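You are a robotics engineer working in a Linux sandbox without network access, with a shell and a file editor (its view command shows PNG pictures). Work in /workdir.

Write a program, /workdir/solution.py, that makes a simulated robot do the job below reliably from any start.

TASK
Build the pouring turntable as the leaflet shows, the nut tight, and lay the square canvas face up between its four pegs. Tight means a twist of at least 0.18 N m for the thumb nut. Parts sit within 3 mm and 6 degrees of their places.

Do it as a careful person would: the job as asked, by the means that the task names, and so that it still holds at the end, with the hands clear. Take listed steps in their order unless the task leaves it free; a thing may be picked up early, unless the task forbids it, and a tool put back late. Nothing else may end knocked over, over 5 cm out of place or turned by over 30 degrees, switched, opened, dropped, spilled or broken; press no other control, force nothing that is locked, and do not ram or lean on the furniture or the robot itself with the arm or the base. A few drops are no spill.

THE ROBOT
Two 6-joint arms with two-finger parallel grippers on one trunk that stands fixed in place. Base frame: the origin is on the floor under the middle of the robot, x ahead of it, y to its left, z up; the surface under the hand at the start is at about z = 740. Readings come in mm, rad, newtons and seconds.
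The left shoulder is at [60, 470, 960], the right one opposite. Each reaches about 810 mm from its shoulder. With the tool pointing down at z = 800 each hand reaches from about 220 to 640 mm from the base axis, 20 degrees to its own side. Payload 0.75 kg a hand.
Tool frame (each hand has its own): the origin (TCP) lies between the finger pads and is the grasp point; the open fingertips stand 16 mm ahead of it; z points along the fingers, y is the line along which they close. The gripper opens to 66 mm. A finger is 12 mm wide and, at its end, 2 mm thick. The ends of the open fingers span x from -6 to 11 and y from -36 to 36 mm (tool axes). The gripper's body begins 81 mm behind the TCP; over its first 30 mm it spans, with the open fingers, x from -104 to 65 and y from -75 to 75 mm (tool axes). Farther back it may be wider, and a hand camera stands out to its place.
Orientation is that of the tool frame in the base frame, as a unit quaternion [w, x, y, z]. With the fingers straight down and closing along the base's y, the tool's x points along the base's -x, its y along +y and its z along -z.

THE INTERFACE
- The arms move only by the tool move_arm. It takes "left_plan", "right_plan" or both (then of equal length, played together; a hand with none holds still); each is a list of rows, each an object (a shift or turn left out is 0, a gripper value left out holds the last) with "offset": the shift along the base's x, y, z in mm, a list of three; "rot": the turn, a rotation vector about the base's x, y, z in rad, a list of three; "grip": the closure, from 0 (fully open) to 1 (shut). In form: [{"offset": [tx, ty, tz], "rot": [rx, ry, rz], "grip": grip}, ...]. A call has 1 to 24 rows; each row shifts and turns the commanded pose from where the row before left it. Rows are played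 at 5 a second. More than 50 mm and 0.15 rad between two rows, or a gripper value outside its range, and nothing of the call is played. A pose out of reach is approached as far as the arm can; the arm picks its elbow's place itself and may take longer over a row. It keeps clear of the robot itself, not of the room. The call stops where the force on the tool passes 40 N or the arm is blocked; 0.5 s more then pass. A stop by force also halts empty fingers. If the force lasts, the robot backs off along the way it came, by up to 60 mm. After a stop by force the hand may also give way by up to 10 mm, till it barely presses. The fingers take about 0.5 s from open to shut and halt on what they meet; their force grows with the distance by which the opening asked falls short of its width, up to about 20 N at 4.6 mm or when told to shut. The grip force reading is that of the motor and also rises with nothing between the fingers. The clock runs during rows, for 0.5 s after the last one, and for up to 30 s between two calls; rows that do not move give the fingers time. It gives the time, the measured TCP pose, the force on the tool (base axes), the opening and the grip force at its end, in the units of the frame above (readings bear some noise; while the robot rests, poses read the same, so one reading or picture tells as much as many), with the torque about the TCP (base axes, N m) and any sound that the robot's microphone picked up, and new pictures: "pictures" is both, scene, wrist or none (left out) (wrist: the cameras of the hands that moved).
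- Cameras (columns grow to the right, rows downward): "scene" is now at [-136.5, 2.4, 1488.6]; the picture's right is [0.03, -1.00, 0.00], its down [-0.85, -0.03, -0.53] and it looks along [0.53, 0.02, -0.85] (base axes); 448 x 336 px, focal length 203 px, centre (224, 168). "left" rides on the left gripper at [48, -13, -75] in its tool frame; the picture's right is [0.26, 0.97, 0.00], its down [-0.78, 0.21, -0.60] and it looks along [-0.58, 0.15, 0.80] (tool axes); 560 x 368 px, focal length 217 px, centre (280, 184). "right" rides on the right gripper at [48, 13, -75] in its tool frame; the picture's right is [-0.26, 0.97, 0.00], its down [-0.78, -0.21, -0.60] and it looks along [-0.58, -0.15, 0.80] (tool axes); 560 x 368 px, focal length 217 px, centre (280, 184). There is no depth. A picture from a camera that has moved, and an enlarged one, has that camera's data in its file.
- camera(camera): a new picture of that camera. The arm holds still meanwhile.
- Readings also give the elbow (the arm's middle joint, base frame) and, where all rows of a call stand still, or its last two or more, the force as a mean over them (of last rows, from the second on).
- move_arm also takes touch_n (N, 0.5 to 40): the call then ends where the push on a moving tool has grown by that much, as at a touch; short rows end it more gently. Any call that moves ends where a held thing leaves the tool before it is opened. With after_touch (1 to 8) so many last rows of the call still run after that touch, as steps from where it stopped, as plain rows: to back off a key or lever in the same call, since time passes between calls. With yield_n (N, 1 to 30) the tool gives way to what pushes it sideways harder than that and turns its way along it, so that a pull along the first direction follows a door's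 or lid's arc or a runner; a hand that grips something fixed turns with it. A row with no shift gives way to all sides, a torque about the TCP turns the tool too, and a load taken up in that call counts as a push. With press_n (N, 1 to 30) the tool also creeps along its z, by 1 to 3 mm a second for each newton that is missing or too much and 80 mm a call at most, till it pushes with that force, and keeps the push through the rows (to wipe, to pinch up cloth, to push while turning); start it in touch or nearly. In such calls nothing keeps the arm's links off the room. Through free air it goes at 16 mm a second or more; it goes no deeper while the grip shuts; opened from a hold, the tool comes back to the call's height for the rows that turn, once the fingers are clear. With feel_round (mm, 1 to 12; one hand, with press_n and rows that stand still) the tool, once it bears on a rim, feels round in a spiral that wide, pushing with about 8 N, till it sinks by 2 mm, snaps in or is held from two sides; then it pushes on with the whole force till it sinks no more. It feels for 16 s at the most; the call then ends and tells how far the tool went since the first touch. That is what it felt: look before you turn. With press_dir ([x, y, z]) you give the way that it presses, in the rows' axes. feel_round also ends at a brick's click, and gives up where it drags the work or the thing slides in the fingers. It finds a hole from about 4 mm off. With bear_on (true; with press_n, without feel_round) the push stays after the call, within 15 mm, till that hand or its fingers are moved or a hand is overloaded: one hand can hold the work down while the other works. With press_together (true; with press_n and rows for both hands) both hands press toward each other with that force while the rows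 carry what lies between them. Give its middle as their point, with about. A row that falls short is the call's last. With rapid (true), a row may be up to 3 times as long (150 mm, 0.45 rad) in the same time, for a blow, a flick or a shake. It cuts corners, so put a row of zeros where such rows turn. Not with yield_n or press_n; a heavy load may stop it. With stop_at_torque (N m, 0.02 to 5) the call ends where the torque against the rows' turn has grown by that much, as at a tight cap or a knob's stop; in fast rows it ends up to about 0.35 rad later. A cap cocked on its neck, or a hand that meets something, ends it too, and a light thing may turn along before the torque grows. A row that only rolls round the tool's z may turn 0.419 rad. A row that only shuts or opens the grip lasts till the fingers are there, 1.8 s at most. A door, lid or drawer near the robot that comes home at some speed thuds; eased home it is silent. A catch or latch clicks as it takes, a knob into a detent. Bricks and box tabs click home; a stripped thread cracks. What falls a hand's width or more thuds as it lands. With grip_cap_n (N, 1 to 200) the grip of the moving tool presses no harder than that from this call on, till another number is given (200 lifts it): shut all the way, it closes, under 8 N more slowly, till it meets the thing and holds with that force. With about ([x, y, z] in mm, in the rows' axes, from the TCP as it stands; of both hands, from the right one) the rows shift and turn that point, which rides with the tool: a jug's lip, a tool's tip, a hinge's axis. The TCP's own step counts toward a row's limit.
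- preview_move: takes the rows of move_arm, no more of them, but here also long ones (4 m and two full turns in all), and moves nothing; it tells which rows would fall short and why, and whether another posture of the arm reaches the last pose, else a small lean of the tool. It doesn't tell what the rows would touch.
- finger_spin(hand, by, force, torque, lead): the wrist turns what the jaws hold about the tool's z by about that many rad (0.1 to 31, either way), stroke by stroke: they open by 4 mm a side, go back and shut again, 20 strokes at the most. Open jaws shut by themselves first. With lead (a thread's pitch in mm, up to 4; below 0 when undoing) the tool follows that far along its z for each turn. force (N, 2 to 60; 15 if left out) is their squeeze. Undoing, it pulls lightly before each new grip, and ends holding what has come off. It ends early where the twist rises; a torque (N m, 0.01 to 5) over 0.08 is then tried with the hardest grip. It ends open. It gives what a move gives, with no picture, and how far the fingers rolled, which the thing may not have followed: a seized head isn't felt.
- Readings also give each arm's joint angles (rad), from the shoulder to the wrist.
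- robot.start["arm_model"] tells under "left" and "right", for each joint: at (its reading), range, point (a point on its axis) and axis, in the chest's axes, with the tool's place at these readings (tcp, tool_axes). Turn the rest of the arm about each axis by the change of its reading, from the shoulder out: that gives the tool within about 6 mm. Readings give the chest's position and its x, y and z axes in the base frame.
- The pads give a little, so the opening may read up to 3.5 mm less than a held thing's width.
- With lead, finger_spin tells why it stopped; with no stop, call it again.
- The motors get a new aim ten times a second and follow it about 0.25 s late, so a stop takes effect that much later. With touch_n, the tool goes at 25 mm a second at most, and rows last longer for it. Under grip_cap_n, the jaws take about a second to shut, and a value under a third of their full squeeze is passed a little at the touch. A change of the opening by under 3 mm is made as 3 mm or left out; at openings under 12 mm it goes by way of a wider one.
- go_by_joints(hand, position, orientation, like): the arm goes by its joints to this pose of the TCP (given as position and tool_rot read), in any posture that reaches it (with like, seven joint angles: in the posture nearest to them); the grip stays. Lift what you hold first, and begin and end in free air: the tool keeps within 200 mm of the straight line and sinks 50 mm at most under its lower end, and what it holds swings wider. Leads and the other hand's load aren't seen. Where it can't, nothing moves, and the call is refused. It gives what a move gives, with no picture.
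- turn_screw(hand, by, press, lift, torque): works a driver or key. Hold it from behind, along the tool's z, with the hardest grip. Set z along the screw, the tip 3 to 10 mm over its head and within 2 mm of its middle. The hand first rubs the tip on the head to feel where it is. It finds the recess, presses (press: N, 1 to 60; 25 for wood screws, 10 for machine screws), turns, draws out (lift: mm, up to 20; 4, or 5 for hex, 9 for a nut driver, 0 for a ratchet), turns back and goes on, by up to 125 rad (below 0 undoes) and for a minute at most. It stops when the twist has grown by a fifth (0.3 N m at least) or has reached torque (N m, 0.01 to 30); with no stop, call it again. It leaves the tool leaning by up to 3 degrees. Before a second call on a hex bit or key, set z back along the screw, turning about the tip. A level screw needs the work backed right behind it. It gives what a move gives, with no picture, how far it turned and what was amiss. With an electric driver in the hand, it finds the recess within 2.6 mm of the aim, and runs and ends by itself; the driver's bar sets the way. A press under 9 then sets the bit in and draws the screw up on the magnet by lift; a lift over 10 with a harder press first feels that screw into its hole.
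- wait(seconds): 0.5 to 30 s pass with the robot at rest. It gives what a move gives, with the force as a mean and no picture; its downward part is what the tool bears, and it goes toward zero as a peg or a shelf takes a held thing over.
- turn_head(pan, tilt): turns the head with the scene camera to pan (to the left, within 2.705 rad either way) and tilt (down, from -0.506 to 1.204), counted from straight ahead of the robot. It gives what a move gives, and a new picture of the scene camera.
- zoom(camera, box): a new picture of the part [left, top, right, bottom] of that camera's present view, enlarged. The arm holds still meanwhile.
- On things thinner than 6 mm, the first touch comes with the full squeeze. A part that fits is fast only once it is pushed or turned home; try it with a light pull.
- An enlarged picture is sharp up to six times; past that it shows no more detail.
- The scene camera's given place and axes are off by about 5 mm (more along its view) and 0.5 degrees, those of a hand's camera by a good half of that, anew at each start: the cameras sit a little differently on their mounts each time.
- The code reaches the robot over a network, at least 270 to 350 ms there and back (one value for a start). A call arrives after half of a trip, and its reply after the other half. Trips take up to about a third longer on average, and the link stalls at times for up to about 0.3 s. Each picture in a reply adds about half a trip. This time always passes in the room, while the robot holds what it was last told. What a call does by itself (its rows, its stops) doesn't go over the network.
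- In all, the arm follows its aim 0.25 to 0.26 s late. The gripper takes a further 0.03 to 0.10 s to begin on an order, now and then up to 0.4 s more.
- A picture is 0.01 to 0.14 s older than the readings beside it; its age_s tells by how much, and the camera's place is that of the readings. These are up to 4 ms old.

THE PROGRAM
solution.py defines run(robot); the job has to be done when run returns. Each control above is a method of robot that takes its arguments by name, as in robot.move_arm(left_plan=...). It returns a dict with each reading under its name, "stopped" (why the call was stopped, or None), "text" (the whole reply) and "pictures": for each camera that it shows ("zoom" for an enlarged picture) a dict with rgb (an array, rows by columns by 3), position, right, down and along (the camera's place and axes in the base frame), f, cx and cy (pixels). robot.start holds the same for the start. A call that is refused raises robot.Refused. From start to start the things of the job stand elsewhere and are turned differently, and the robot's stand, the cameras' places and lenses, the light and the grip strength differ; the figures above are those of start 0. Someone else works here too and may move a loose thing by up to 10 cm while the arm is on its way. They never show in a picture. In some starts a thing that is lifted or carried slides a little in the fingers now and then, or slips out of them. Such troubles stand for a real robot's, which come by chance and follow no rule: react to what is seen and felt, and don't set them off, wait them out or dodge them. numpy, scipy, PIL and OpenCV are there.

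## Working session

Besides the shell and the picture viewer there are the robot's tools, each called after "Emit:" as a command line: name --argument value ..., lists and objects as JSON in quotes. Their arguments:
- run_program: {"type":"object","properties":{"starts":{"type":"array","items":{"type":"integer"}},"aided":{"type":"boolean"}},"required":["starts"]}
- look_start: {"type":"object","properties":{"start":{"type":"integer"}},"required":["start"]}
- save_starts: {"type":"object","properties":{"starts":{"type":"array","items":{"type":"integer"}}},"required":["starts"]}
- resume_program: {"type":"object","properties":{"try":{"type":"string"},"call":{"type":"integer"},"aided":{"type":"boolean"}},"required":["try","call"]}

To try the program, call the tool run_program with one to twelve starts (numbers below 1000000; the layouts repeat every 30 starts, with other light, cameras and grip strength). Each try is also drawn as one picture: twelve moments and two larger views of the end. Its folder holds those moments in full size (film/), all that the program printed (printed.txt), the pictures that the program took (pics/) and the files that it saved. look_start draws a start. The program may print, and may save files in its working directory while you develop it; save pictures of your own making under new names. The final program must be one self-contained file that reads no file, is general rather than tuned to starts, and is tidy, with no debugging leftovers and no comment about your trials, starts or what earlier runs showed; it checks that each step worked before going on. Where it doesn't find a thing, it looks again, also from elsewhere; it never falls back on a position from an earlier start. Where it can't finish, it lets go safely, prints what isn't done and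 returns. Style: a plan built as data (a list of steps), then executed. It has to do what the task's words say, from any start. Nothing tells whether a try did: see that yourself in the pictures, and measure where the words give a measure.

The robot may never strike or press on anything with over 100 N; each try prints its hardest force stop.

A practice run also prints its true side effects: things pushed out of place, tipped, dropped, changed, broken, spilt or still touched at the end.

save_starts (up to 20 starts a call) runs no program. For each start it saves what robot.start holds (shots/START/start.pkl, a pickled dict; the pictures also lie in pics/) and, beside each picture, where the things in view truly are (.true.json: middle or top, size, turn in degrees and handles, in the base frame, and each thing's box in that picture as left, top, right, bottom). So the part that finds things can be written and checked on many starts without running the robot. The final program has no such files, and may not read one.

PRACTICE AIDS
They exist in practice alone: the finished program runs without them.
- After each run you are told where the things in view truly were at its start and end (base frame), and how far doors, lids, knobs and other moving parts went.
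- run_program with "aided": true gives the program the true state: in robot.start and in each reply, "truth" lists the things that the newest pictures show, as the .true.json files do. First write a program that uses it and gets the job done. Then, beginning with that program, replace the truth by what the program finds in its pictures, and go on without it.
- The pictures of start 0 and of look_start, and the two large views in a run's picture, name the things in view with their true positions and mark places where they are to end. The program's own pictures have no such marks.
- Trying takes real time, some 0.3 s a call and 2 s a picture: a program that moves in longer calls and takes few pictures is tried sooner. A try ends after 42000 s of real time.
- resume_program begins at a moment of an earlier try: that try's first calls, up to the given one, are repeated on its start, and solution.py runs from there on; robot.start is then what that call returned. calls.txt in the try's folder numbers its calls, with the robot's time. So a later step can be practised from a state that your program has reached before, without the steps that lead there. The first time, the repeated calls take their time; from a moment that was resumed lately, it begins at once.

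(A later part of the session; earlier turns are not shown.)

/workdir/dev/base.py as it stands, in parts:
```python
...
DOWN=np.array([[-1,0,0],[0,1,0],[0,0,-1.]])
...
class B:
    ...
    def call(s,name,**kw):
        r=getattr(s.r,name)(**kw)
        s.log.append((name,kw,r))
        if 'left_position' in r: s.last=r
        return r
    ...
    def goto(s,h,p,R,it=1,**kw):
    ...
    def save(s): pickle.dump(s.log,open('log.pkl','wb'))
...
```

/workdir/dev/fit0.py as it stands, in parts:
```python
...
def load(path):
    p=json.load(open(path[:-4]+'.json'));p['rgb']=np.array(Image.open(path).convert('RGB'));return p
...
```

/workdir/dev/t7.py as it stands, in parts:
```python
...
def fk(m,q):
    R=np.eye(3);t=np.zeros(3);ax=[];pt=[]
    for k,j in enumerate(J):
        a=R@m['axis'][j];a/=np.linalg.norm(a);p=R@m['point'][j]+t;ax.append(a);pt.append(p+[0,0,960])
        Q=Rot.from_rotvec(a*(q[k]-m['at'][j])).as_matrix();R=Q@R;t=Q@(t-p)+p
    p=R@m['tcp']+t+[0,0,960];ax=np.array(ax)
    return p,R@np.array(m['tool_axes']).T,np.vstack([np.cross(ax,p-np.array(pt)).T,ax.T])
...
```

Emit:
run_program --starts '[0]'

```text
start 0: the program ran to its end; ended at 29 s after 19 calls; force stops 0; side effects: none; picture: runs/010_start0/film.png
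truly, at the start (base frame, mm): spindle foot middle [435.0, 88.0, 771.0], turned 36.0 degrees; thrust bearing middle [267.0, 98.0, 745.0], turned -167.0 degrees; turntable hub middle [245.0, 301.0, 765.0], turned -17.0 degrees; blue cross arm middle [273.0, -108.0, 747.0], turned 87.0 degrees; steel washer middle [459.0, -136.0, 757.0], turned -75.0 degrees; canvas peg middle [363.0, -133.0, 763.0], turned -101.0 degrees; canvas peg middle [353.0, -187.0, 763.0], turned -101.0 degrees; canvas peg middle [343.0, -241.0, 763.0], turned -101.0 degrees; canvas peg middle [333.0, -295.0, 763.0], turned -101.0 degrees; square blank canvas middle [424.0, 327.0, 788.0], turned -82.0 degrees; thumb nut middle [474.0, -189.0, 753.0], turned -75.0 degrees; peg block middle [348.0, -214.0, 748.0], turned -101.0 degrees; washer board middle [467.0, -165.0, 748.0], turned -75.0 degrees; canvas stand block middle [424.0, 327.0, 760.0], turned -82.0 degrees
truly, at the end (base frame, mm): spindle foot middle [430.0, 91.0, 771.0], turned 36.0 degrees; thrust bearing middle [267.0, 98.0, 745.0], turned -167.0 degrees; turntable hub middle [245.0, 301.0, 765.0], turned -17.0 degrees; blue cross arm middle [273.0, -108.0, 747.0], turned 87.0 degrees; steel washer middle [459.0, -136.0, 757.0], turned -75.0 degrees; canvas peg middle [363.0, -133.0, 763.0], turned -101.0 degrees; canvas peg middle [353.0, -187.0, 763.0], turned -101.0 degrees; canvas peg middle [343.0, -241.0, 763.0], turned -101.0 degrees; canvas peg middle [333.0, -295.0, 763.0], turned -101.0 degrees; square blank canvas middle [424.0, 327.0, 788.0], turned -82.0 degrees; thumb nut middle [474.0, -189.0, 753.0], turned -75.0 degrees; washer board middle [467.0, -165.0, 748.0], turned -75.0 degrees; peg block middle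 [348.0, -214.0, 748.0], turned -101.0 degrees; canvas stand block middle [424.0, 327.0, 760.0], turned -82.0 degrees; leaflet middle [706.0, 123.0, 873.0], turned -102.0 degrees
[434.0, 85.4, 780.7] 23.9 20.3 [3.4, -2.5, 3.9]
[432.2, 86.1, 780.5] [18.3, -15.2, 0.8] 23.9 None
[413.1, 88.1, 779.7] [14.0, -10.0, 1.5] 1.8 None
[392.1, 89.4, 775.3] [-1.3, 1.5, 0.8] 0.0 stopped in row 3 (left hand): the held thing left the tool; the commanded pose is now the measured one
[381.2, 91.3, 773.1] [7.8, -7.0, -1.5] 0.0 None
[361.3, 90.0, 770.8] [7.9, -9.3, -4.8] 0.0 None
[345.7, 90.0, 770.9] [7.0, -8.8, -4.1] 0.0 None
[345.2, 76.3, 777.5] [-5.4, 9.5, 1.8] 0.0 None
[345.2, 59.5, 777.1] [-6.3, 8.2, 1.9] 0.0 None
[345.6, 44.1, 777.2] [-6.5, 10.1, 1.9] 0.0 None
[345.1, 27.7, 776.4] [-6.6, 11.5, 2.6] 0.0 None
[345.6, 12.9, 776.4] [-7.1, 10.7, 2.2] 0.0 None
```

```bash
cd /workdir && cat > dev/ex6.py <<'E'
def run(robot):
    b=B(robot)
    b.goto('right',[330,-380,950],DOWN)
    b.goto('left',[435,88,860],DOWN,it=2)
    b.goto('left',[438,84,778],DOWN,it=2)
    r=b.call('move_arm',left_plan=[{'grip':1},{},{}]);print(r['left_position'],r['left_finger_gap'],r['left_grip_force'],r['left_force'])
    b.call('camera',camera='left')
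    for k in range(10):
        r=b.call('move_arm',left_plan=[{'offset':[0,5,0]}]*2+[{}]*2);print(r['left_position'],r['left_force'],r['left_finger_gap'],r['stopped'])
    b.call('camera',camera='left')
    r=b.call('move_arm',left_plan=[{'grip':0},{}]+[{'offset':[0,0,30]}]*3)
    b.save()
E
cat dev/base.py dev/ex6.py > solution.py
```

```text
(no output)
```

Emit:
run_program --starts '[0]'

```text
start 0: the program ran to its end; ended at 28 s after 19 calls; force stops 0; side effects: none; picture: runs/011_start0/film.png
truly, at the start (base frame, mm): spindle foot middle [435.0, 88.0, 771.0], turned 36.0 degrees; thrust bearing middle [267.0, 98.0, 745.0], turned -167.0 degrees; turntable hub middle [245.0, 301.0, 765.0], turned -17.0 degrees; blue cross arm middle [273.0, -108.0, 747.0], turned 87.0 degrees; steel washer middle [459.0, -136.0, 757.0], turned -75.0 degrees; canvas peg middle [363.0, -133.0, 763.0], turned -101.0 degrees; canvas peg middle [353.0, -187.0, 763.0], turned -101.0 degrees; canvas peg middle [343.0, -241.0, 763.0], turned -101.0 degrees; canvas peg middle [333.0, -295.0, 763.0], turned -101.0 degrees; square blank canvas middle [424.0, 327.0, 788.0], turned -82.0 degrees; thumb nut middle [474.0, -189.0, 753.0], turned -75.0 degrees; peg block middle [348.0, -214.0, 748.0], turned -101.0 degrees; washer board middle [467.0, -165.0, 748.0], turned -75.0 degrees; canvas stand block middle [424.0, 327.0, 760.0], turned -82.0 degrees
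truly, at the end (base frame, mm): spindle foot middle [421.0, 155.0, 771.0], turned 34.0 degrees; thrust bearing middle [267.0, 98.0, 745.0], turned -167.0 degrees; turntable hub middle [245.0, 301.0, 765.0], turned -17.0 degrees; blue cross arm middle [273.0, -108.0, 747.0], turned 87.0 degrees; steel washer middle [459.0, -136.0, 757.0], turned -75.0 degrees; canvas peg middle [363.0, -133.0, 763.0], turned -101.0 degrees; canvas peg middle [353.0, -187.0, 763.0], turned -101.0 degrees; canvas peg middle [343.0, -241.0, 763.0], turned -101.0 degrees; canvas peg middle [333.0, -295.0, 763.0], turned -101.0 degrees; square blank canvas middle [424.0, 327.0, 788.0], turned -82.0 degrees; thumb nut middle [474.0, -189.0, 753.0], turned -75.0 degrees; canvas stand block middle [424.0, 327.0, 760.0], turned -82.0 degrees; peg block middle [348.0, -214.0, 748.0], turned -101.0 degrees; leaflet middle [706.0, 123.0, 873.0], turned -102.0 degrees; washer board middle [467.0, -165.0, 748.0], turned -75.0 degrees
[438.4, 85.2, 779.8] 23.9 20.2 [-5.0, 4.4, 8.5]
[438.1, 85.5, 780.0] [8.5, -11.4, 5.7] 23.9 None
[437.3, 86.3, 780.4] [13.5, -19.9, 1.9] 23.9 None
[434.0, 91.7, 780.5] [11.6, -20.3, 1.7] 23.9 None
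[430.5, 99.0, 780.7] [11.5, -20.5, 0.6] 23.9 None
[427.7, 106.8, 780.2] [9.9, -21.9, 0.1] 23.9 None
[426.1, 113.5, 780.2] [8.5, -20.6, 1.5] 23.9 None
[424.2, 121.7, 780.6] [7.2, -22.2, 1.3] 23.9 None
[423.4, 129.9, 780.4] [6.7, -21.2, 2.7] 23.9 None
[422.6, 139.4, 780.4] [5.7, -21.6, 1.5] 23.9 None
[422.4, 148.3, 780.4] [5.1, -20.9, 1.7] 23.9 None
```

```bash
cd /workdir
python3 - <<'E'
import pickle,numpy as np
np.set_printoptions(linewidth=200,suppress=True,precision=4)
for s in (0,5):
  st=pickle.load(open(f'shots/{s}/start.pkl','rb'))
  print(st.keys())
  for h in ('left','right'):
    m=st['arm_model'][h]
    for k in m: print(h,k,np.array(m[k]).round(4).tolist())
    print(st[h+'_position'],st[h+'_tool_rot'],st[h+'_joint angles'])
  print({k:v for k,v in st['pictures']['left'].items() if k!='rgb'})
  print({k:v for k,v in st.items() if 'chest' in k or 'head' in k})
log=pickle.load(open('runs/010_start0/log.pkl','rb'))
print(log[9][2]['text'])
print([k for k in log[9][2]])
E
```

```text
dict_keys(['stopped', 'text', 'clock', 'left_position', 'left_tool_rot', 'left_force', 'left_torque', 'left_finger_gap', 'left_grip_force', 'left_joint angles', 'left_elbow', 'right_position', 'right_tool_rot', 'right_force', 'right_torque', 'right_finger_gap', 'right_grip_force', 'right_joint angles', 'right_elbow', 'chest position', 'chest axes', 'head pan, tilt', 'pictures', 'arm_model'])
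left at [1.0821, 0.4698, 0.0, 0.9414, 0.001, 1.7558, 1.0763]
left range [[-3.0543, 3.0543], [-1.8151, 1.2217], [0.0, 0.0], [0.0349, 3.1067], [-3.0543, 3.0543], [-1.8326, 2.1991], [-3.0543, 3.0543]]
left point [[60.0, 470.0, -48.1], [60.0, 470.0, 0.0], [60.0, 470.0, 0.0], [148.7, 303.2, 240.5], [241.4, 128.8, 272.3], [287.7, 41.7, 288.2], [286.4, 44.0, 183.5]]
left axis [[0.0, 0.0, -1.0], [0.883, 0.4694, 0.0], [0.0, 0.0, 0.0], [0.883, 0.4694, 0.0], [-0.4635, 0.8718, -0.1588], [0.8831, 0.4693, -0.001], [0.0128, -0.022, 0.9997]]Traceback (most recent call last):
  File "<stdin>", line 8, in <module>
numpy._core._exceptions._UFuncOutputCastingError: Cannot cast ufunc 'multiply' output from dtype('float64') to dtype('bool') with casting rule 'same_kind'
```

```bash
cd /workdir && python3 - <<'E'
import pickle,numpy as np,sys
sys.path.insert(0,'dev')
from t7 import *
np.set_printoptions(linewidth=200,suppress=True,precision=4)
for s in (0,5):
  st=pickle.load(open(f'shots/{s}/start.pkl','rb'))
  for h in ('left','right'):
    m=st['arm_model'][h]
    if s==0 and h=='left':
      for k in m: print(h,k,m[k])
    print(st[h+'_position'],st[h+'_tool_rot'],st[h+'_joint angles'])
    p,R,Jq=fk(m,np.zeros(6)); print('zero',p,R.round(4).tolist())
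    # axes and points at zero
    Rr=np.eye(3);t=np.zeros(3)
    for k,j in enumerate(J):
        a=Rr@m['axis'][j];a/=np.linalg.norm(a);pp=Rr@m['point'][j]+t
        if s==0: print('  ',k,a.round(3),pp.round(1))
        Q=Rot.from_rotvec(a*(0-m['at'][j])).as_matrix();Rr=Q@Rr;t=Q@(t-pp)+pp
  print({k:v for k,v in st['pictures']['left'].items() if k!='rgb'})
  print({k:v for k,v in st.items() if 'chest' in k or 'head' in k})
log=pickle.load(open('runs/010_start0/log.pkl','rb'))
print(log[9][2]['text'])
print([k for k in log[9][2]])
E
```

```text
left at [1.0821, 0.46984, 0.0, 0.94143, 0.00105, 1.7558, 1.07634]
left range [[-3.05433, 3.05433], [-1.81514, 1.22173], [0.0, 0.0], [0.03491, 3.10669], [-3.05433, 3.05433], [-1.8326, 2.19911], [-3.05433, 3.05433]]
left point [[60.0, 470.0, -48.1], [60.0, 470.0, 0.0], [60.0, 470.0, 0.0], [148.7, 303.2, 240.5], [241.4, 128.8, 272.3], [287.7, 41.7, 288.2], [286.4, 44.0, 183.5]]
left axis [[0.0, 0.0, -1.0], [0.883, 0.4694, 0.0], [0.0, 0.0, 0.0], [0.883, 0.4694, 0.0], [-0.4635, 0.8718, -0.1588], [0.8831, 0.4693, -0.001], [0.0128, -0.022, 0.9997]]
left slides [False, False, False, False, False, False, False]
left tcp [285.2, 46.0, 88.5]
left tool_axes [[-0.9999, 0.005, 0.0122], [0.0053, 0.9997, 0.0219], [-0.0121, 0.022, -0.9997]]
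[285.3, 46.0, 1048.6] [-0.006, 0.003, 1.0, 0.011] [1.082, 0.469, 0.0, 0.941, 0.002, 1.756, 1.077]
zero [ 119.463   469.9621 1759.6971] [[1.0, 0.0009, -0.0007], [-0.0009, 1.0, 0.0001], [0.0008, -0.0, 1.0]]
   0 [ 0.  0. -1.] [ 60.  470.  -48.1]
   1 [0. 1. 0.] [ 60. 470.   0.]
   2 [ 0.  1. -0.] [119.6 470.  300. ]
   3 [-0. -0. -1.] [119.5 470.  500. ]
   4 [ 0.  1. -0.] [119.5 470.  599.9]
   5 [ 0. -0. -1.] [119.5 470.  704.7]
[357.6, -214.5, 1000.9] [-0.009, -0.002, 1.0, -0.007] [0.709, 0.14, 0.0, 1.593, 0.002, 1.431, 0.703]
zero [ 119.4023 -469.9593 1759.6985] [[1.0, -0.0009, -0.0008], [0.0009, 1.0, -0.0], [0.0009, -0.0, 1.0]]
   0 [0. 0. 1.] [  60. -470.  -48.]
   1 [-0.  1.  0.] [  60. -470.    0.]
   2 [-0.  1. -0.] [ 119.6 -470.   300. ]
   3 [-0. -0.  1.] [ 119.6 -470.   500. ]
   4 [ 0.  1. -0.] [ 119.5 -470.1  599.9]
   5 [-0. -0.  1.] [ 119.5 -470.   704.8]
{'position': array([ 238.5,   31.5, 1123. ]), 'right': array([-0.2519,  0.9675,  0.0232]), 'down': array([0.7837, 0.1898, 0.5915]), 'along': array([ 0.5678,  0.1673, -0.806 ]), 'f': 217.4, 'cx': 280.0, 'cy': 184.0, 'age_s': 0.046}
{'chest position': [0.0, 0.0, 960.1], 'chest axes': [[1.0, -0.0002, 0.0], [0.0002, 1.0, 0.0], [0.0, 0.0, 1.0]], 'head pan, tilt': [0.033, 1.016]}
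[287.3, 29.3, 1065.6] [-0.005, 0.003, 1.0, 0.01] [1.094, 0.574, 0.0, 0.705, 0.0, 1.885, 1.087]
zero [ 119.4887  469.9841 1759.7377] [[1.0, 0.0009, -0.0007], [-0.0009, 1.0, -0.0], [0.0007, 0.0, 1.0]]
[409.6, -390.8, 1021.5] [-0.009, -0.001, 1.0, -0.002] [0.223, 0.017, 0.0, 1.681, 0.0, 1.464, 0.22]
zero [ 119.3967 -470.051  1759.6344] [[1.0, -0.0008, -0.0009], [0.0008, 1.0, -0.0], [0.0009, -0.0, 1.0]]
{'position': array([ 241. ,   15.1, 1140.1]), 'right': array([-0.2487,  0.9683,  0.0234]), 'down': array([0.7838, 0.187 , 0.5923]), 'along': array([ 0.5692,  0.1656, -0.8054]), 'f': 217.4, 'cx': 280.0, 'cy': 184.0, 'age_s': 0.035}
{'chest position': [0.0, -0.1, 959.9], 'chest axes': [[1.0, -0.0002, 0.0], [0.0002, 1.0, 0.0], [0.0, 0.0, 1.0]], 'head pan, tilt': [0.183, 1.016]}
clock: 13.5
left_position: [392.1, 89.4, 775.3]
left_tool_rot: [0.001, -0.004, 1.0, 0.007]
left_force: [-1.3, 1.5, 0.8]
left_torque: [-0.1, -0.04, -0.01]
left_finger_gap: 0.0
left_grip_force: 14.5
left_joint angles: [0.857, 0.773, 0.0, 1.353, -0.01, 1.026, 0.871]
left_elbow: [225.1, 279.1, 1132.9]
right_position: [330.9, -377.7, 951.9]
right_tool_rot: [-0.001, 0.001, 1.0, 0.003]
right_force: [0.9, 0.3, 0.1]
right_torque: [-0.07, 0.05, 0.02]
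right_finger_gap: 66.0
right_grip_force: 0.0
right_joint angles: [0.325, -0.168, 0.0, 2.129, 0.007, 1.182, 0.323]
right_elbow: [68.0, -467.2, 1266.1]
left joints allow a turn about the tool's z of: [3.84, -2.094]
chest position: [0.0, 0.0, 960.1]
chest axes: [[1.0, 0.0, 0.0], [0.0, 1.0, 0.0], [0.0, 0.0, 1.0]]
head pan, tilt: [0.033, 1.016]
stopped in row 3 (left hand): the held thing left the tool; the commanded pose is now the measured one
['stopped', 'text', 'clock', 'left_position', 'left_tool_rot', 'left_force', 'left_torque', 'left_finger_gap', 'left_grip_force', 'left_joint angles', 'left_elbow', 'right_position', 'right_tool_rot', 'right_force', 'right_torque', 'right_finger_gap', 'right_grip_force', 'right_joint angles', 'right_elbow', "left joints allow a turn about the tool's z of", 'chest position', 'chest axes', 'head pan, tilt', 'stopped in row 3 (left hand)', 'pictures']
```

```bash
mkdir -p /workdir/src && cd /workdir && cat > src/10_geometry.py <<'E'
"""Builds the pouring turntable and lays the canvas between its pegs.

Lengths are in mm, angles in rad. A pose is a 4x4 matrix; a twist is (shift, turn).
One Kalman filter holds the arms' and cameras' calibration together with the poses of
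all things; it is fed by fitting edge models of the things to the pictures.
"""
import itertools
import math
from dataclasses import dataclass, field

import cv2
import numpy as np

TABLE = 740.0
SIDES = ("left", "right")


class Trouble(Exception):
    """A step did not work out."""


# ---------------------------------------------------------------- geometry

def rotation(vector):
    return cv2.Rodrigues(np.asarray(vector, float))[0]


def rotation_vector(R):
    w = np.array([R[2, 1] - R[1, 2], R[0, 2] - R[2, 0], R[1, 0] - R[0, 1]]) / 2
    sine, cosine = np.linalg.norm(w), (np.trace(R) - 1) / 2
    if sine < 1e-6:
        return w if cosine > 0 else cv2.Rodrigues(R.copy())[0].ravel()
    return w / sine * math.atan2(sine, cosine)


def pose(R=None, t=(0, 0, 0)):
    T = np.eye(4)
    if R is not None:
        T[:3, :3] = R
    T[:3, 3] = t
    return T


def shift(x=0.0, y=0.0, z=0.0):
    return pose(t=(x, y, z))


def turn_x(a):
    c, s = math.cos(a), math.sin(a)
    return np.array([[1, 0, 0, 0], [0, c, -s, 0], [0, s, c, 0], [0, 0, 0, 1]])


def turn_y(a):
    c, s = math.cos(a), math.sin(a)
    return np.array([[c, 0, s, 0], [0, 1, 0, 0], [-s, 0, c, 0], [0, 0, 0, 1]])


def turn_z(a):
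    c, s = math.cos(a), math.sin(a)
    return np.array([[c, -s, 0, 0], [s, c, 0, 0], [0, 0, 1, 0], [0, 0, 0, 1]])


def inverse(T):
    return pose(T[:3, :3].T, -T[:3, :3].T @ T[:3, 3])


def from_twist(x):
    return pose(rotation(x[3:]), x[:3])


def to_twist(T):
    return np.r_[T[:3, 3], rotation_vector(T[:3, :3])]


def step_between(A, B):
    """The shift and the turn, in base axes, that take pose A to pose B."""
    return np.r_[B[:3, 3] - A[:3, 3], rotation_vector(B[:3, :3] @ A[:3, :3].T)]


def stepped(T, step):
    return pose(rotation(step[3:]) @ T[:3, :3], T[:3, 3] + step[:3])


def adjoint(T):
    """Maps a twist in the frame T to the same motion in the frame that T is given in."""
    R, (x, y, z) = T[:3, :3], T[:3, 3]
    A = np.zeros((6, 6))
    A[:3, :3] = A[3:, 3:] = R
    A[:3, 3:] = np.array([[0, -z, y], [z, 0, -x], [-y, x, 0]]) @ R
    return A


def apply(T, points):
    return np.asarray(points, float) @ T[:3, :3].T + T[:3, 3]


def from_quaternion(q):
    w, x, y, z = np.asarray(q, float) / np.linalg.norm(q)
    return np.array([[1 - 2 * (y * y + z * z), 2 * (x * y - w * z), 2 * (x * z + w * y)],
                     [2 * (x * y + w * z), 1 - 2 * (x * x + z * z), 2 * (y * z - w * x)],
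                     [2 * (x * z - w * y), 2 * (y * z + w * x), 1 - 2 * (x * x + y * y)]])


def heading(T):
    return math.atan2(T[1, 0], T[0, 0])


def tilt(T):
    return math.acos(max(-1.0, min(1.0, T[2, 2])))


def wrap(angle, period=2 * math.pi):
    return (angle + period / 2) % period - period / 2


def apart(a, b):
    """Distance between two points or poses, seen from above."""
    a, b = (p[:2, 3] if np.ndim(p) == 2 else np.asarray(p[:2]) for p in (a, b))
    return float(np.linalg.norm(a - b))


E
cat > src/20_arm.py <<'E'
# ---------------------------------------------------------------- arms

class Kinematics:
    """One arm as the robot's own model has it."""

    JOINTS = [0, 1, 3, 4, 5, 6]
    AXES = [2, 1, 1, 2, 1, 2]
    CRANK, UPPER, FOREARM, HAND = 59.55, 300.0, 299.9, 199.8

    def __init__(self, start, side):
        model = start["arm_model"][side]
        self.shoulder = np.array(model["point"][1]) + start["chest position"]
        self.signs = np.array([-1, 1, 1, -1, 1, -1]) if side == "left" else np.ones(6)
        self.low, self.high = np.array(model["range"])[self.JOINTS].T

    def frames(self, q):
        """The frame of each joint, and last that of the tool."""
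        turret = pose(t=self.shoulder) @ turn_z(q[0])
        upper = turret @ turn_y(q[1])
        elbow = upper @ shift(self.CRANK, 0, self.UPPER) @ turn_y(q[2])
        forearm = elbow @ shift(z=self.FOREARM) @ turn_z(q[3])
        wrist = forearm @ turn_y(q[4])
        flange = wrist @ turn_z(q[5])
        return [turret, upper, elbow, forearm, wrist, flange, flange @ shift(z=self.HAND)]

    def tool(self, q):
        return self.frames(q)[-1]

    def jacobian(self, q, origin=(0, 0, 0)):
        frames = np.array(self.frames(q)[:6])
        axes = frames[np.arange(6), :3, self.AXES]
        return np.vstack([np.cross(frames[:, :3, 3] - origin, axes).T, axes.T])

    def solve(self, T, near=None):
        """Joint angles for a tool pose, in the posture nearest to near; None if too far."""
        x, y, z = T[:3, 3] - self.HAND * T[:3, 2] - self.shoulder
        upper, crank = math.hypot(self.CRANK, self.UPPER), math.atan2(self.CRANK, self.UPPER)
        cosine = (x * x + y * y + z * z - upper ** 2 - self.FOREARM ** 2) / (2 * upper * self.FOREARM)
        if abs(cosine) > 1:
            return None
        bend = math.acos(cosine)
        q0, q2 = math.atan2(y, x), bend + crank
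        q1 = (math.atan2(math.hypot(x, y), z) - crank
              - math.atan2(self.FOREARM * math.sin(bend), upper + self.FOREARM * cosine))
        M = (turn_z(q0) @ turn_y(q1 + q2)).T @ T
        q3, q4, q5 = math.atan2(M[1, 2], M[0, 2]), tilt(M), math.atan2(M[2, 1], -M[2, 0])
        postures = [np.array([q0, q1, q2, q3, q4, q5]),
                    np.array([q0, q1, q2, wrap(q3 + math.pi), -q4, wrap(q5 + math.pi)])]
        return min(postures, key=lambda q: abs(q[3] - (0 if near is None else near[3])))

    def margin(self, q):
        """How far the joints stay from their ends, and the elbow from being straight."""
        return min((q - self.low).min(), (self.high - q).min(), q[2] - 0.4)

    def refine(self, q, T):
        """The coarse joint readings, sharpened by the tool's pose."""
        weights = np.array([20, 20, 20, 1500, 1500, 1500.0])
        here = self.tool(q)
        J = self.jacobian(q, here[:3, 3]) * weights[:, None]
        return q + np.linalg.solve(J.T @ J + 1000.0 ** 2 * np.eye(6), J.T @ (step_between(here, T) * weights))


class Arm:
    """Drives one arm in its joints, allowing for the dead band that friction gives each."""

    def __init__(self, robot, side):
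        self.robot, self.side = robot, side
        self.kinematics = Kinematics(robot.start, side)
        self.band = np.array([4, 11, 10, 2.5, 3, 5]) * 1e-3
        self.lead = np.zeros(6)
        self.read(robot.start)

    def read(self, reply):
        get = lambda name: reply[f"{self.side}_{name}"]
        joints = np.array(get("joint angles"))[Kinematics.JOINTS] * self.kinematics.signs
        self.q = self.kinematics.refine(joints, pose(from_quaternion(get("tool_rot")), get("position")))
        self.gap = get("finger_gap")
        self.force, self.torque = np.array(get("force")), np.array(get("torque"))

    def rows(self, path, speed):
        """Rows through the joint angles in path, each of speed mm at most."""
        poses = [self.kinematics.tool(q) for q in path]
        rows = []
        for (qa, qb), (A, B) in zip(itertools.pairwise(path), itertools.pairwise(poses)):
            step = step_between(A, B)
            count = math.ceil(max(np.linalg.norm(step[:3]) / speed, np.abs(qb - qa).max() / 0.1,
                                  np.linalg.norm(step[3:]) / 0.12, 1e-6))
            between = [self.kinematics.tool(q) for q in np.linspace(qa, qb, count + 1)]
            for A, B in itertools.pairwise(between):
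                step = step_between(A, B)
                rows.append({"offset": step[:3].tolist(), "rot": step[3:].tolist()})
        return rows

    def play(self, rows, **options):
        for first in range(0, len(rows), 24):
            reply = self.robot.move_arm(**{f"{self.side}_plan": rows[first:first + 24]}, **options)
            self.read(reply)
            if reply["stopped"]:
                self.lead[:] = 0
                break
        return reply

    def drive(self, path, speed=35.0, least=0.0, rest=0, **options):
        """Goes through the joint angles in path; joints within least of their aim stay."""
        start, lead = self.q, self.lead
        aims, before = [start + lead], start
        for q in path:
            moving = np.abs(q - before) > least
            lead = np.where(moving, np.sign(q - before) * self.band, lead)
            before = np.where(moving, q, before)
            aims.append(before + lead)
        reply = self.play(self.rows(aims, speed) + [{}] * rest, **options)
        if not reply["stopped"]:
            self.lead = np.clip(aims[-1] - self.q, -self.band, self.band)
        return reply


E
cat > dev/rec.py <<'E'

# ---- development recorder
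import pickle as _pickle
np.set_printoptions(linewidth=200,suppress=True,precision=2)
class Rec:
    def __init__(s,robot):
        s._r=robot; s.start=robot.start; s.Refused=robot.Refused; s.log=[('start',{},robot.start)]
    def __getattr__(s,name):
        def f(**kw):
            r=getattr(s._r,name)(**kw)
            s.log.append((name,kw,{k:(v if k!='pictures' else {c:{a:b for a,b in p.items() if a!='rgb'} for c,p in v.items()}) for k,v in r.items()}))
            return r
        return f
    def save(s): _pickle.dump(s.log,open('log.pkl','wb'))
E
cat > dev/ex7.py <<'E'
DOWN=turn_y(math.pi)
def run(robot):
    robot=Rec(robot)
    L,R=Arm(robot,'left'),Arm(robot,'right')
    L.drive([L.kinematics.solve(shift(330,430,1000)@DOWN)])
    rng=np.random.default_rng(1)
    k=R.kinematics
    out=[]
    for trial in range(4):
        T=shift(340+15*trial,-60,930)@turn_z(0.9)@turn_y(-0.12*trial)@DOWN
        R.drive([k.solve(shift(z=40)@T)])
        R.drive([k.solve(T)])
        for it in range(10):
            qt=k.solve(T if it<5 else shift(*rng.normal(0,1,2),0)@T)
            q0,l0=R.q,R.lead
            R.drive([qt],least=0.0003,rest=trial%2*2)
            out.append((trial,it,(qt-q0)*1e3,l0*1e3,(R.q-qt)*1e3,step_between(k.tool(qt),k.tool(R.q))[:3]))
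        for it in range(12):
            qt=k.solve(shift(z=-3*(it+1))@T)
            q0,l0=R.q,R.lead
            R.drive([qt],least=0.0003,rest=trial%2*2)
            out.append((trial,it,(qt-q0)*1e3,l0*1e3,(R.q-qt)*1e3,step_between(k.tool(qt),k.tool(R.q))[:3]))
    _pickle.dump(out,open('out.pkl','wb'))
    robot.save()
E
cat src/10_geometry.py src/20_arm.py dev/rec.py dev/ex7.py > solution.py
python3 - <<'E'
import pickle
exec(open('/workdir/solution.py').read())
for s in (0,5):
  st=pickle.load(open(f'/workdir/shots/{s}/start.pkl','rb'))
  class Rb: start=st
  for h in SIDES:
    a=Arm(Rb,h);T=pose(from_quaternion(st[h+'_tool_rot']),st[h+'_position'])
    print(a.q*1e3,a.kinematics.solve(T)*1e3,step_between(a.kinematics.tool(a.q),T)*[1,1,1,1e3,1e3,1e3])
E
```

```text
[-1082.08   470.15   940.69    -0.73  1755.48 -1076.45] [-1082.29   470.54   940.06    -0.2   1756.05 -1076.32] [ 0.01 -0.01  0.    0.53 -0.31 -0.26]
[ 708.67  139.62 1592.76    1.49 1431.65  704.  ] [ 708.9   139.84 1592.45    1.06 1432.08  704.74] [-0.    0.    0.01 -0.56 -0.04 -0.43]
[-1094.56   574.6    705.35     0.15  1884.46 -1088.05] [-1094.66   573.95   706.51     0.36  1883.49 -1088.55] [-0.01  0.   -0.01 -0.31 -0.4   0.46]
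[ 222.95   16.84 1679.64    0.17 1463.42  220.65] [ 223.02   16.96 1679.48    0.06 1463.59  221.01] [ 0.01  0.01  0.   -0.14  0.11 -0.29]
```

Emit:
run_program --starts '[0,1]'

```text
start 0: the program ran to its end; ended at 121 s after 97 calls; force stops 0; side effects: none; picture: runs/012_start0/film.png
truly, at the start (base frame, mm): spindle foot middle [435.0, 88.0, 771.0], turned 36.0 degrees; thrust bearing middle [267.0, 98.0, 745.0], turned -167.0 degrees; turntable hub middle [245.0, 301.0, 765.0], turned -17.0 degrees; blue cross arm middle [273.0, -108.0, 747.0], turned 87.0 degrees; steel washer middle [459.0, -136.0, 757.0], turned -75.0 degrees; canvas peg middle [363.0, -133.0, 763.0], turned -101.0 degrees; canvas peg middle [353.0, -187.0, 763.0], turned -101.0 degrees; canvas peg middle [343.0, -241.0, 763.0], turned -101.0 degrees; canvas peg middle [333.0, -295.0, 763.0], turned -101.0 degrees; square blank canvas middle [424.0, 327.0, 788.0], turned -82.0 degrees; thumb nut middle [474.0, -189.0, 753.0], turned -75.0 degrees; peg block middle [348.0, -214.0, 748.0], turned -101.0 degrees; washer board middle [467.0, -165.0, 748.0], turned -75.0 degrees; canvas stand block middle [424.0, 327.0, 760.0], turned -82.0 degrees
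truly, at the end (base frame, mm): spindle foot middle [435.0, 88.0, 771.0], turned 36.0 degrees; thrust bearing middle [267.0, 98.0, 745.0], turned -167.0 degrees; turntable hub middle [245.0, 301.0, 765.0], turned -17.0 degrees; blue cross arm middle [273.0, -108.0, 747.0], turned 87.0 degrees; steel washer middle [459.0, -136.0, 757.0], turned -75.0 degrees; canvas peg middle [363.0, -133.0, 763.0], turned -101.0 degrees; canvas peg middle [353.0, -187.0, 763.0], turned -101.0 degrees; canvas peg middle [343.0, -241.0, 763.0], turned -101.0 degrees; canvas peg middle [333.0, -295.0, 763.0], turned -101.0 degrees; square blank canvas middle [424.0, 327.0, 788.0], turned -82.0 degrees; thumb nut middle [474.0, -189.0, 753.0], turned -75.0 degrees; washer board middle [467.0, -165.0, 748.0], turned -75.0 degrees; peg block middle [348.0, -214.0, 748.0], turned -101.0 degrees; canvas stand block middle [424.0, 327.0, 760.0], turned -82.0 degrees; leaflet middle [706.0, 123.0, 873.0], turned -102.0 degrees

start 1: the program ran to its end; ended at 129 s after 97 calls; force stops 0; side effects: none; picture: runs/012_start1/film.png
truly, at the start (base frame, mm): spindle foot middle [344.0, -26.0, 771.0], turned -52.0 degrees; thrust bearing middle [523.0, -56.0, 745.0], turned -89.0 degrees; turntable hub middle [344.0, 352.0, 765.0], turned -14.0 degrees; blue cross arm middle [320.0, -379.0, 747.0], turned -89.0 degrees; pink cross arm middle [247.0, -329.0, 747.0], turned -87.0 degrees; steel washer middle [555.0, -243.0, 757.0], turned -82.0 degrees; canvas peg middle [385.0, -186.0, 763.0], turned -86.0 degrees; canvas peg middle [388.0, -240.0, 763.0], turned -86.0 degrees; canvas peg middle [392.0, -295.0, 763.0], turned -86.0 degrees; canvas peg middle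 [396.0, -350.0, 763.0], turned -86.0 degrees; square blank canvas middle [337.0, 189.0, 788.0], turned -84.0 degrees; thumb nut middle [563.0, -297.0, 753.0], turned -82.0 degrees; peg block middle [390.0, -268.0, 748.0], turned -86.0 degrees; canvas stand block middle [337.0, 189.0, 760.0], turned -84.0 degrees; washer board middle [559.0, -273.0, 748.0], turned -82.0 degrees; leaflet middle [664.0, 65.0, 873.0], turned -91.0 degrees
truly, at the end (base frame, mm): spindle foot middle [344.0, -26.0, 771.0], turned -52.0 degrees; thrust bearing middle [523.0, -56.0, 745.0], turned -89.0 degrees; turntable hub middle [344.0, 352.0, 765.0], turned -14.0 degrees; blue cross arm middle [320.0, -379.0, 747.0], turned -89.0 degrees; pink cross arm middle [247.0, -329.0, 747.0], turned -87.0 degrees; canvas peg middle [385.0, -186.0, 763.0], turned -86.0 degrees; canvas peg middle [388.0, -240.0, 763.0], turned -86.0 degrees; canvas peg middle [392.0, -295.0, 763.0], turned -86.0 degrees; canvas peg middle [396.0, -350.0, 763.0], turned -86.0 degrees; square blank canvas middle [337.0, 189.0, 788.0], turned -84.0 degrees; peg block middle [390.0, -268.0, 748.0], turned -86.0 degrees; canvas stand block middle [337.0, 189.0, 760.0], turned -84.0 degrees; leaflet middle [664.0, 65.0, 873.0], turned -91.0 degrees; washer board middle [559.0, -273.0, 748.0], turned -82.0 degrees
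```

```bash
cd /workdir && cat > dev/show7.py <<'E'
import pickle,sys,numpy as np
out=pickle.load(open(f'runs/{sys.argv[1]}/out.pkl','rb'))
f=lambda a:' '.join('%5.1f'%x for x in a)
for o in out:
    if o[0] in eval(sys.argv[2]): print(o[0],'%2d'%o[1],'want',f(o[2]),'| lead',f(o[3]),'| over',f(o[4]),'| xyz',f(o[5]))
E
python3 dev/show7.py 012_start0 '(0,1)'; python3 dev/show7.py 012_start1 '(2,)'
```

```text
0  0 want   2.1  -4.6   1.9  -0.2  -2.1   6.3 | lead   4.0   6.4  10.0  -2.5  -3.0   5.0 | over  -2.3   5.4   4.4   0.4  -1.6  -6.5 | xyz   0.3  -1.4  -4.0
0  1 want   2.3  -5.4  -4.4  -0.4   1.6   6.5 | lead   4.0 -11.0   5.6  -2.5  -1.4   5.0 | over   2.9   4.3  -1.5   0.0   5.0   8.9 | xyz  -1.6   0.2  -1.7
0  2 want  -2.9  -4.3   1.5  -0.0  -5.0  -8.9 | lead   1.1 -11.0  -8.5  -2.5  -2.0  -3.9 | over   2.8  -0.6   3.1   0.2  -2.1   9.1 | xyz  -1.4   0.5  -0.6
0  3 want  -2.8   0.6  -3.1  -0.2   2.1  -9.1 | lead  -4.0 -10.4   6.9  -2.5  -0.9  -5.0 | over  -2.2  -1.2   5.7   0.1  -3.8  -4.8 | xyz   0.5  -1.2  -1.1
0  4 want   2.2   1.2  -5.7  -0.1   3.8   4.8 | lead  -1.8  11.0 -10.0  -2.4   3.0  -0.2 | over  -2.3  -0.9   4.5   0.7  -1.9  -5.0 | xyz   0.4  -1.2  -0.9
0  5 want   2.7   4.1 -10.0  -0.7   4.1   5.4 | lead   4.0  11.0 -10.0  -2.5   3.0   5.0 | over  -1.9  -3.3  -3.5   0.1   2.6  -4.7 | xyz   1.1  -0.1   2.7
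0  6 want  -0.5  -3.2  14.6  -0.1  -7.1   2.3 | lead   4.0  11.0  -6.5  -2.5   0.4   5.0 | over   2.8   0.8   1.6  -1.2  -1.4   5.3 | xyz  -1.0   0.5  -0.9
0  7 want  -1.7   5.7 -12.7   1.2   5.9  -4.2 | lead  -4.0 -11.0   8.4  -1.2  -1.6  -0.3 | over   1.3  -4.2  -1.0  -0.3   1.2   3.8 | xyz  -0.4   0.5   2.4
0  8 want   1.2   1.6   5.4   0.3  -3.0  -1.3 | lead  -4.0  11.0  -9.0   2.5   1.8  -5.0 | over  -1.1   3.2  -5.1   3.6   3.6   0.2 | xyz   0.1   0.5  -0.1
0  9 want  -0.7  -2.2   3.4  -3.6  -2.9  -2.1 | lead   4.0   7.8  10.0  -1.4  -3.0  -5.0 | over   0.2   2.1   0.8   0.9  -1.1   1.8 | xyz  -0.3   0.1  -1.3
0  0 want   0.1  -1.5   8.3  -0.9  -8.7  -1.5 | lead  -4.0 -11.0   9.2  -2.5  -1.9  -5.0 | over  -0.0   1.0  -1.1   0.2   0.1   1.6 | xyz   0.1   0.2  -0.2
0  1 want   0.0   1.3   7.3  -0.2  -8.7  -1.6 | lead  -4.0 -11.0  10.0  -2.5  -3.0  -5.0 | over  -1.7  -1.7   4.9   0.3  -2.2  -0.2 | xyz   0.2  -1.1  -0.6
0  2 want   1.7   4.2   1.2  -0.3  -6.3   0.2 | lead  -2.3  11.0   5.1  -2.5  -0.8  -4.8 | over  -0.7  -3.4  11.5   0.2  -7.3  -1.3 | xyz  -0.6  -1.4  -1.7
0  3 want   0.7   5.9  -5.5  -0.2  -1.2   1.3 | lead   4.0  11.0  -1.5  -2.4   3.0  -3.7 | over   2.3   2.4   3.8  -2.9   0.0   0.6 | xyz  -1.1  -0.6  -2.3
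0  4 want  -2.3   0.2   2.0   2.9  -8.4  -0.6 | lead   1.7   8.6 -10.0   0.6  -3.0   4.4 | over   2.5   0.9   6.4  -1.8  -5.8   0.6 | xyz  -1.1   0.0  -2.3
0  5 want  -2.5   1.8  -0.7   1.8  -2.6  -0.6 | lead  -4.0   7.5   3.6   2.5   2.8  -5.0 | over  -2.8   4.1  -3.2   6.1   2.2  -6.6 | xyz   0.3   0.1  -1.1
0  6 want   2.8  -1.3   8.8  -6.1 -10.6   6.6 | lead  -1.2   6.9  -6.8  -2.5  -3.0   1.6 | over  -3.3   3.2   0.8   2.8  -4.3  -6.4 | xyz   1.2  -0.2  -1.8
0  7 want   3.3  -0.3   4.7  -2.8  -4.0   6.4 | lead   4.0 -11.0   9.2  -2.5   1.3   5.0 | over   0.8  -0.1  -0.2  -2.7  -5.0   5.5 | xyz   0.7   0.8   0.1
0  8 want  -0.8   3.1   5.5   2.7  -3.3  -5.5 | lead   3.2 -10.9  10.0   0.2   2.0  -0.5 | over  -0.1   0.3  -0.8   1.9  -1.4   5.9 | xyz  -0.0   0.6   0.1
0  9 want   0.1   2.8   6.0  -1.9  -6.8  -5.9 | lead  -3.9  10.7  10.0   0.6  -1.6  -5.0 | over   0.4  -0.7   3.3   1.4  -5.9  -2.7 | xyz  -0.2   0.5  -0.6
0 10 want  -0.4   3.8   1.7  -1.4  -2.3   2.7 | lead  -4.0  11.0   6.7  -2.5   2.9  -2.3 | over   0.4   2.1   0.9  -3.3  -0.4  -1.1 | xyz   0.2  -0.5  -1.3
0 11 want  -0.4   1.1   4.1   3.3  -7.7   1.1 | lead  -4.0   8.9   9.1   0.8  -2.6   5.0 | over  -0.2   0.9  -0.5  -3.5   2.6  -1.5 | xyz   0.4  -0.8  -0.3
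1  0 want  -0.4   6.2   7.5   0.3  -0.4   3.8 | lead   3.6  11.0  10.0  -2.2  -3.0   5.0 | over   0.8  -1.8   8.6  -2.8  -7.3   7.9 | xyz  -0.4  -0.7  -1.6
1  1 want  -0.8   1.8  -8.6   2.8   7.3  -7.9 | lead  -4.0  11.0   1.4   0.3   3.0  -2.9 | over  -1.2   2.2   2.0   1.1   2.3   5.1 | xyz  -0.3  -1.1  -1.8
1  2 want   1.2  -2.2  -2.0  -1.1  -2.3  -5.1 | lead  -2.8   8.8 -10.0   1.4   0.7  -5.0 | over  -1.7   2.2   1.1   0.7  -5.5  -6.3 | xyz   1.0   0.2  -1.3
1  3 want   1.7  -2.2  -1.1  -0.7   5.5   6.3 | lead   4.0 -11.0 -10.0  -2.5   2.5   1.3 | over   0.7  -1.1  -0.6  -6.3  -2.0  -3.6 | xyz   1.0  -0.0   0.8
1  4 want  -0.7   1.1   0.6   6.3   2.0   3.6 | lead   3.3  -9.9  -9.4   2.5   3.0   5.0 | over   0.9  -1.5  10.1   3.4  -0.4   7.3 | xyz  -2.4  -1.5  -2.4
1  5 want  -0.3   3.1 -12.7  -3.5   1.5  -6.6 | lead  -4.0  11.0  -0.1  -0.9   3.0  -2.3 | over  -1.3  -2.3   6.6  -1.6  -1.8   2.3 | xyz  -0.0  -1.7  -0.9
1  6 want   1.7  -1.3  -0.7   1.5  -0.5  -1.8 | lead  -2.5  11.0 -10.0  -0.9   3.0  -5.0 | over   2.1   0.4  -6.8  -2.8  -3.0   1.6 | xyz   1.0   2.3   2.0
1  7 want  -1.6   2.3   2.3   2.8   4.7  -1.1 | lead   1.9 -11.0  -3.2   2.5  -0.0  -5.0 | over   0.7   1.4   1.3   3.8   2.5  -0.6 | xyz  -1.4  -0.1  -1.2
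1  8 want  -2.7  -2.9   1.1  -3.6  -3.5  -1.5 | lead  -4.0   9.6   8.7  -1.3   0.5  -4.4 | over  -0.3   3.3  -1.1   2.2   3.1  -0.3 | xyz  -0.4  -0.2  -1.4
1  9 want   1.8  -4.9   3.7  -2.4  -4.2   1.8 | lead  -3.7 -11.0  10.0  -2.5  -3.0  -4.7 | over  -1.6   1.3   1.0   1.7  -3.0  -1.5 | xyz   0.6  -0.0  -0.9
1  0 want   0.6   3.6   1.2  -1.6  -4.1   0.5 | lead   4.0 -11.0   9.0  -2.5   0.0   5.0 | over  -0.5  -3.8  12.0  -0.5 -11.0   0.4 | xyz  -0.3  -1.0  -1.6
1  1 want   0.5   6.5  -6.1   0.5   2.5  -0.3 | lead   4.0  11.0  -2.0  -2.0   3.0   4.6 | over   1.5  -0.2  -0.4  -0.6   0.4   2.3 | xyz  -0.5   0.4   0.2
1  2 want  -1.5   3.0   6.1   0.5  -8.9  -2.2 | lead   2.5  11.0  -9.6   2.5   2.6   2.7 | over   2.2  -2.7   2.5  -2.2  -0.3   3.1 | xyz  -0.9  -0.0   0.6
1  3 want  -2.2   5.6   3.2   2.2  -8.2  -3.0 | lead  -4.0  11.0   7.5   2.5  -2.7  -5.0 | over  -0.1  -1.2   6.3   3.6   1.7  -0.4 | xyz  -1.7  -1.3  -1.4
1  4 want   0.1   4.1  -0.8  -3.6 -10.1   0.4 | lead  -3.9  11.0   3.7  -1.1  -3.0  -4.6 | over  -0.3  -2.9   1.4  -1.0 -11.3   1.1 | xyz   1.4   1.4   1.3
1  5 want   0.3   5.9   4.0   1.0   2.9  -1.1 | lead  -3.7  11.0 -10.0  -1.5   3.0   3.9 | over  -0.2  -0.1  12.5   0.5  -0.7   2.0 | xyz  -2.0  -2.8  -3.8
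1  6 want   0.2   3.2  -7.3  -0.5  -7.7  -2.0 | lead  -3.8  11.0  -2.5   2.0   3.0  -5.0 | over  -1.7   3.6   2.6   3.4   3.8  -8.4 | xyz  -0.8  -1.5  -2.7
1  7 want   1.7  -0.4   2.5  -3.4 -12.1   8.4 | lead  -2.3   7.4 -10.0  -2.5  -3.0   3.4 | over  -1.0   0.9   0.6  -2.5   2.2  -8.3 | xyz   0.4  -1.1  -0.7
1  8 want   1.0   2.4   4.4   2.4 -10.5   8.4 | lead   4.0 -11.0   9.4  -0.0  -3.0   5.0 | over  -0.1  -2.8  14.7  -2.1 -14.5   0.9 | xyz  -0.4  -1.3  -2.8
1  9 want   0.1   6.1  -9.8   2.1   6.3  -0.9 | lead   4.0  11.0  -4.7   2.5   3.0   4.1 | over   1.5   2.0   6.6  -2.0   2.1   2.6 | xyz  -1.8  -1.8  -3.1
1 10 want  -1.5   1.4  -1.8   2.0 -10.3  -2.5 | lead   2.3   9.0 -10.0   2.5   0.9  -5.0 | over   1.7   1.3  -3.3   5.0  -0.9   2.0 | xyz  -0.8   1.9   0.4
1 11 want  -1.7   2.2   8.0  -5.1  -7.3  -2.0 | lead  -4.0   9.7  -6.7  -2.5  -2.1  -5.0 | over   0.8  -0.1   6.0  -0.7  -2.4   1.1 | xyz  -1.0  -0.9  -1.7
2  0 want  -1.4   9.0 -10.3   3.2   0.6  -6.8 | lead   2.6  11.0  -0.3   2.5  -2.4  -1.8 | over   2.4   7.0  -1.0  -1.8   4.5   2.5 | xyz  -1.2  -0.1  -3.5
2  1 want  -2.4  -7.0   1.0   1.8  -4.5  -2.5 | lead  -4.0   4.0  -9.0   2.5  -1.5  -5.0 | over  -0.8   6.7   6.9  10.3  -0.6  -7.1 | xyz  -2.3  -0.8  -5.7
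2  2 want   0.8  -6.7  -6.9 -10.3   0.6   7.1 | lead  -3.2 -11.0   3.1  -2.5  -2.4   2.1 | over  -1.3   4.1  -4.5  -1.0   8.3  -3.4 | xyz   0.4  -0.9  -1.0
2  3 want   1.3  -4.1   4.5   1.0  -8.3   3.4 | lead   4.0 -11.0  -5.5  -1.5  -3.0   5.0 | over  -1.1  -0.8   2.0   0.1  -1.6  -1.6 | xyz   0.3  -0.5  -0.2
2  4 want   1.1   0.8  -2.0  -0.1   1.6   1.6 | lead   4.0 -10.2   8.0   2.4  -1.4   5.0 | over  -1.0   0.1  -2.1   1.4   3.3  -2.0 | xyz   0.2  -0.2   0.5
2  5 want   0.6  -0.8   3.3  -1.3  -3.8   1.6 | lead   4.0  10.9  -7.9   1.1  -0.3   5.0 | over  -0.4  -2.9   6.2   1.3  -2.4  -1.4 | xyz  -0.7  -0.9  -0.5
2  6 want  -0.1   8.9 -16.0  -1.2   6.1   0.8 | lead   4.0  -8.1   3.8  -2.5  -0.6   5.0 | over   0.6  -8.3   4.3  -3.3  -1.4   1.3 | xyz  -0.2  -0.7   2.9
2  7 want   2.6  -7.4  21.1   2.4  -8.3   2.2 | lead   3.5  11.0 -10.0   0.8   3.0   3.7 | over   0.2   6.6   0.4  -2.2  -0.6   1.4 | xyz   0.1  -0.3  -3.5
2  8 want  -2.7   2.3 -14.9   2.9   6.1  -4.1 | lead   3.8 -11.0   9.6   2.5  -2.4   3.6 | over   2.8  -5.2  -0.5  -0.3  -1.7   1.8 | xyz  -0.7   1.3   2.9
2  9 want  -2.6   7.7  -3.5   0.2   3.2  -1.7 | lead  -4.0  11.0  -9.5   2.5   3.0  -5.0 | over   1.1  -1.0   0.3   0.3  -1.7   0.4 | xyz  -0.3   0.6   0.5
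2  0 want  -1.0   3.0   7.0  -0.4  -7.5  -0.3 | lead  -4.0  11.0 -10.0   2.0   3.0  -5.0 | over   1.2   0.0   7.1  -2.2  -6.1  -0.0 | xyz  -0.7  -0.5  -2.1
2  1 want  -1.2   3.0  -1.6   2.2  -2.5   0.1 | lead  -4.0  11.0   2.9  -0.3   3.0  -4.7 | over  -1.4   5.4  -7.7   0.1   2.4  -0.1 | xyz   1.5   0.8  -0.3
2  2 want   1.4  -2.3  13.2  -0.2 -10.9   0.2 | lead  -2.6   5.6  -2.3   2.4  -3.0  -4.7 | over  -1.8   3.0  -4.1   3.4   5.4  -0.8 | xyz   0.3  -0.2  -0.4
2  3 want   1.8   0.2   9.4  -3.5 -13.9   0.8 | lead   4.0 -11.0  10.0  -0.9  -3.0  -4.1 | over  -2.0  -0.7   4.3   4.4  -4.2  -1.7 | xyz  -0.0  -0.5  -0.9
2  4 want   2.0   3.9   0.8  -4.4  -4.3   1.8 | lead   4.0 -10.6   5.7  -2.5   1.2   5.0 | over  -0.2  -1.3   7.1  -5.6  -7.1   6.4 | xyz   0.5  -1.1  -1.3
2  5 want   0.2   4.7  -2.0   5.6  -1.3  -6.4 | lead   4.0  11.0   2.9   2.5   3.0  -1.4 | over  -0.7   1.5  -1.0  -0.5  -4.3   1.2 | xyz   1.0   0.6  -0.2
2  6 want   0.7   2.0   6.0   0.4  -4.1  -1.2 | lead   4.0   9.5  -9.0   2.5   1.3  -5.0 | over   0.2  -1.6  12.6   3.0  -6.6  -1.8 | xyz  -1.9  -1.5  -3.0
2  7 want  -0.2   5.1  -7.7  -3.1  -1.8   1.9 | lead   3.8  11.0  -2.6  -0.5   3.0  -3.2 | over   0.6  -4.1   8.9  -1.4  -7.1   0.4 | xyz  -0.7  -0.8  -0.5
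2  8 want  -0.6   7.7  -4.2   1.3  -1.3  -0.3 | lead   3.4  11.0 -10.0  -1.1   3.0   4.6 | over   0.4   6.9 -10.2  -1.9   2.6   0.4 | xyz   1.4   1.7  -0.3
2  9 want  -0.4  -3.2  14.9   1.9 -10.8  -0.3 | lead  -4.0   4.1   0.2   2.5  -3.0  -5.0 | over   0.7   2.5   2.9  -2.7 -13.3  -0.9 | xyz   1.0   1.2  -1.6
2 10 want  -0.7   1.2   1.7   2.6   5.1   1.0 | lead  -4.0 -11.0   7.1   2.5   3.0  -4.1 | over  -1.1   3.8  -1.8   5.7   7.7   2.7 | xyz  -1.0  -0.7  -1.7
2 11 want   1.1   0.0   6.2  -5.8 -15.9  -2.7 | lead  -2.9   7.2  10.0  -2.5  -3.0   2.3 | over  -1.0  -0.7   3.3   1.1  -0.3  -3.0 | xyz  -0.3  -0.9  -0.7
```

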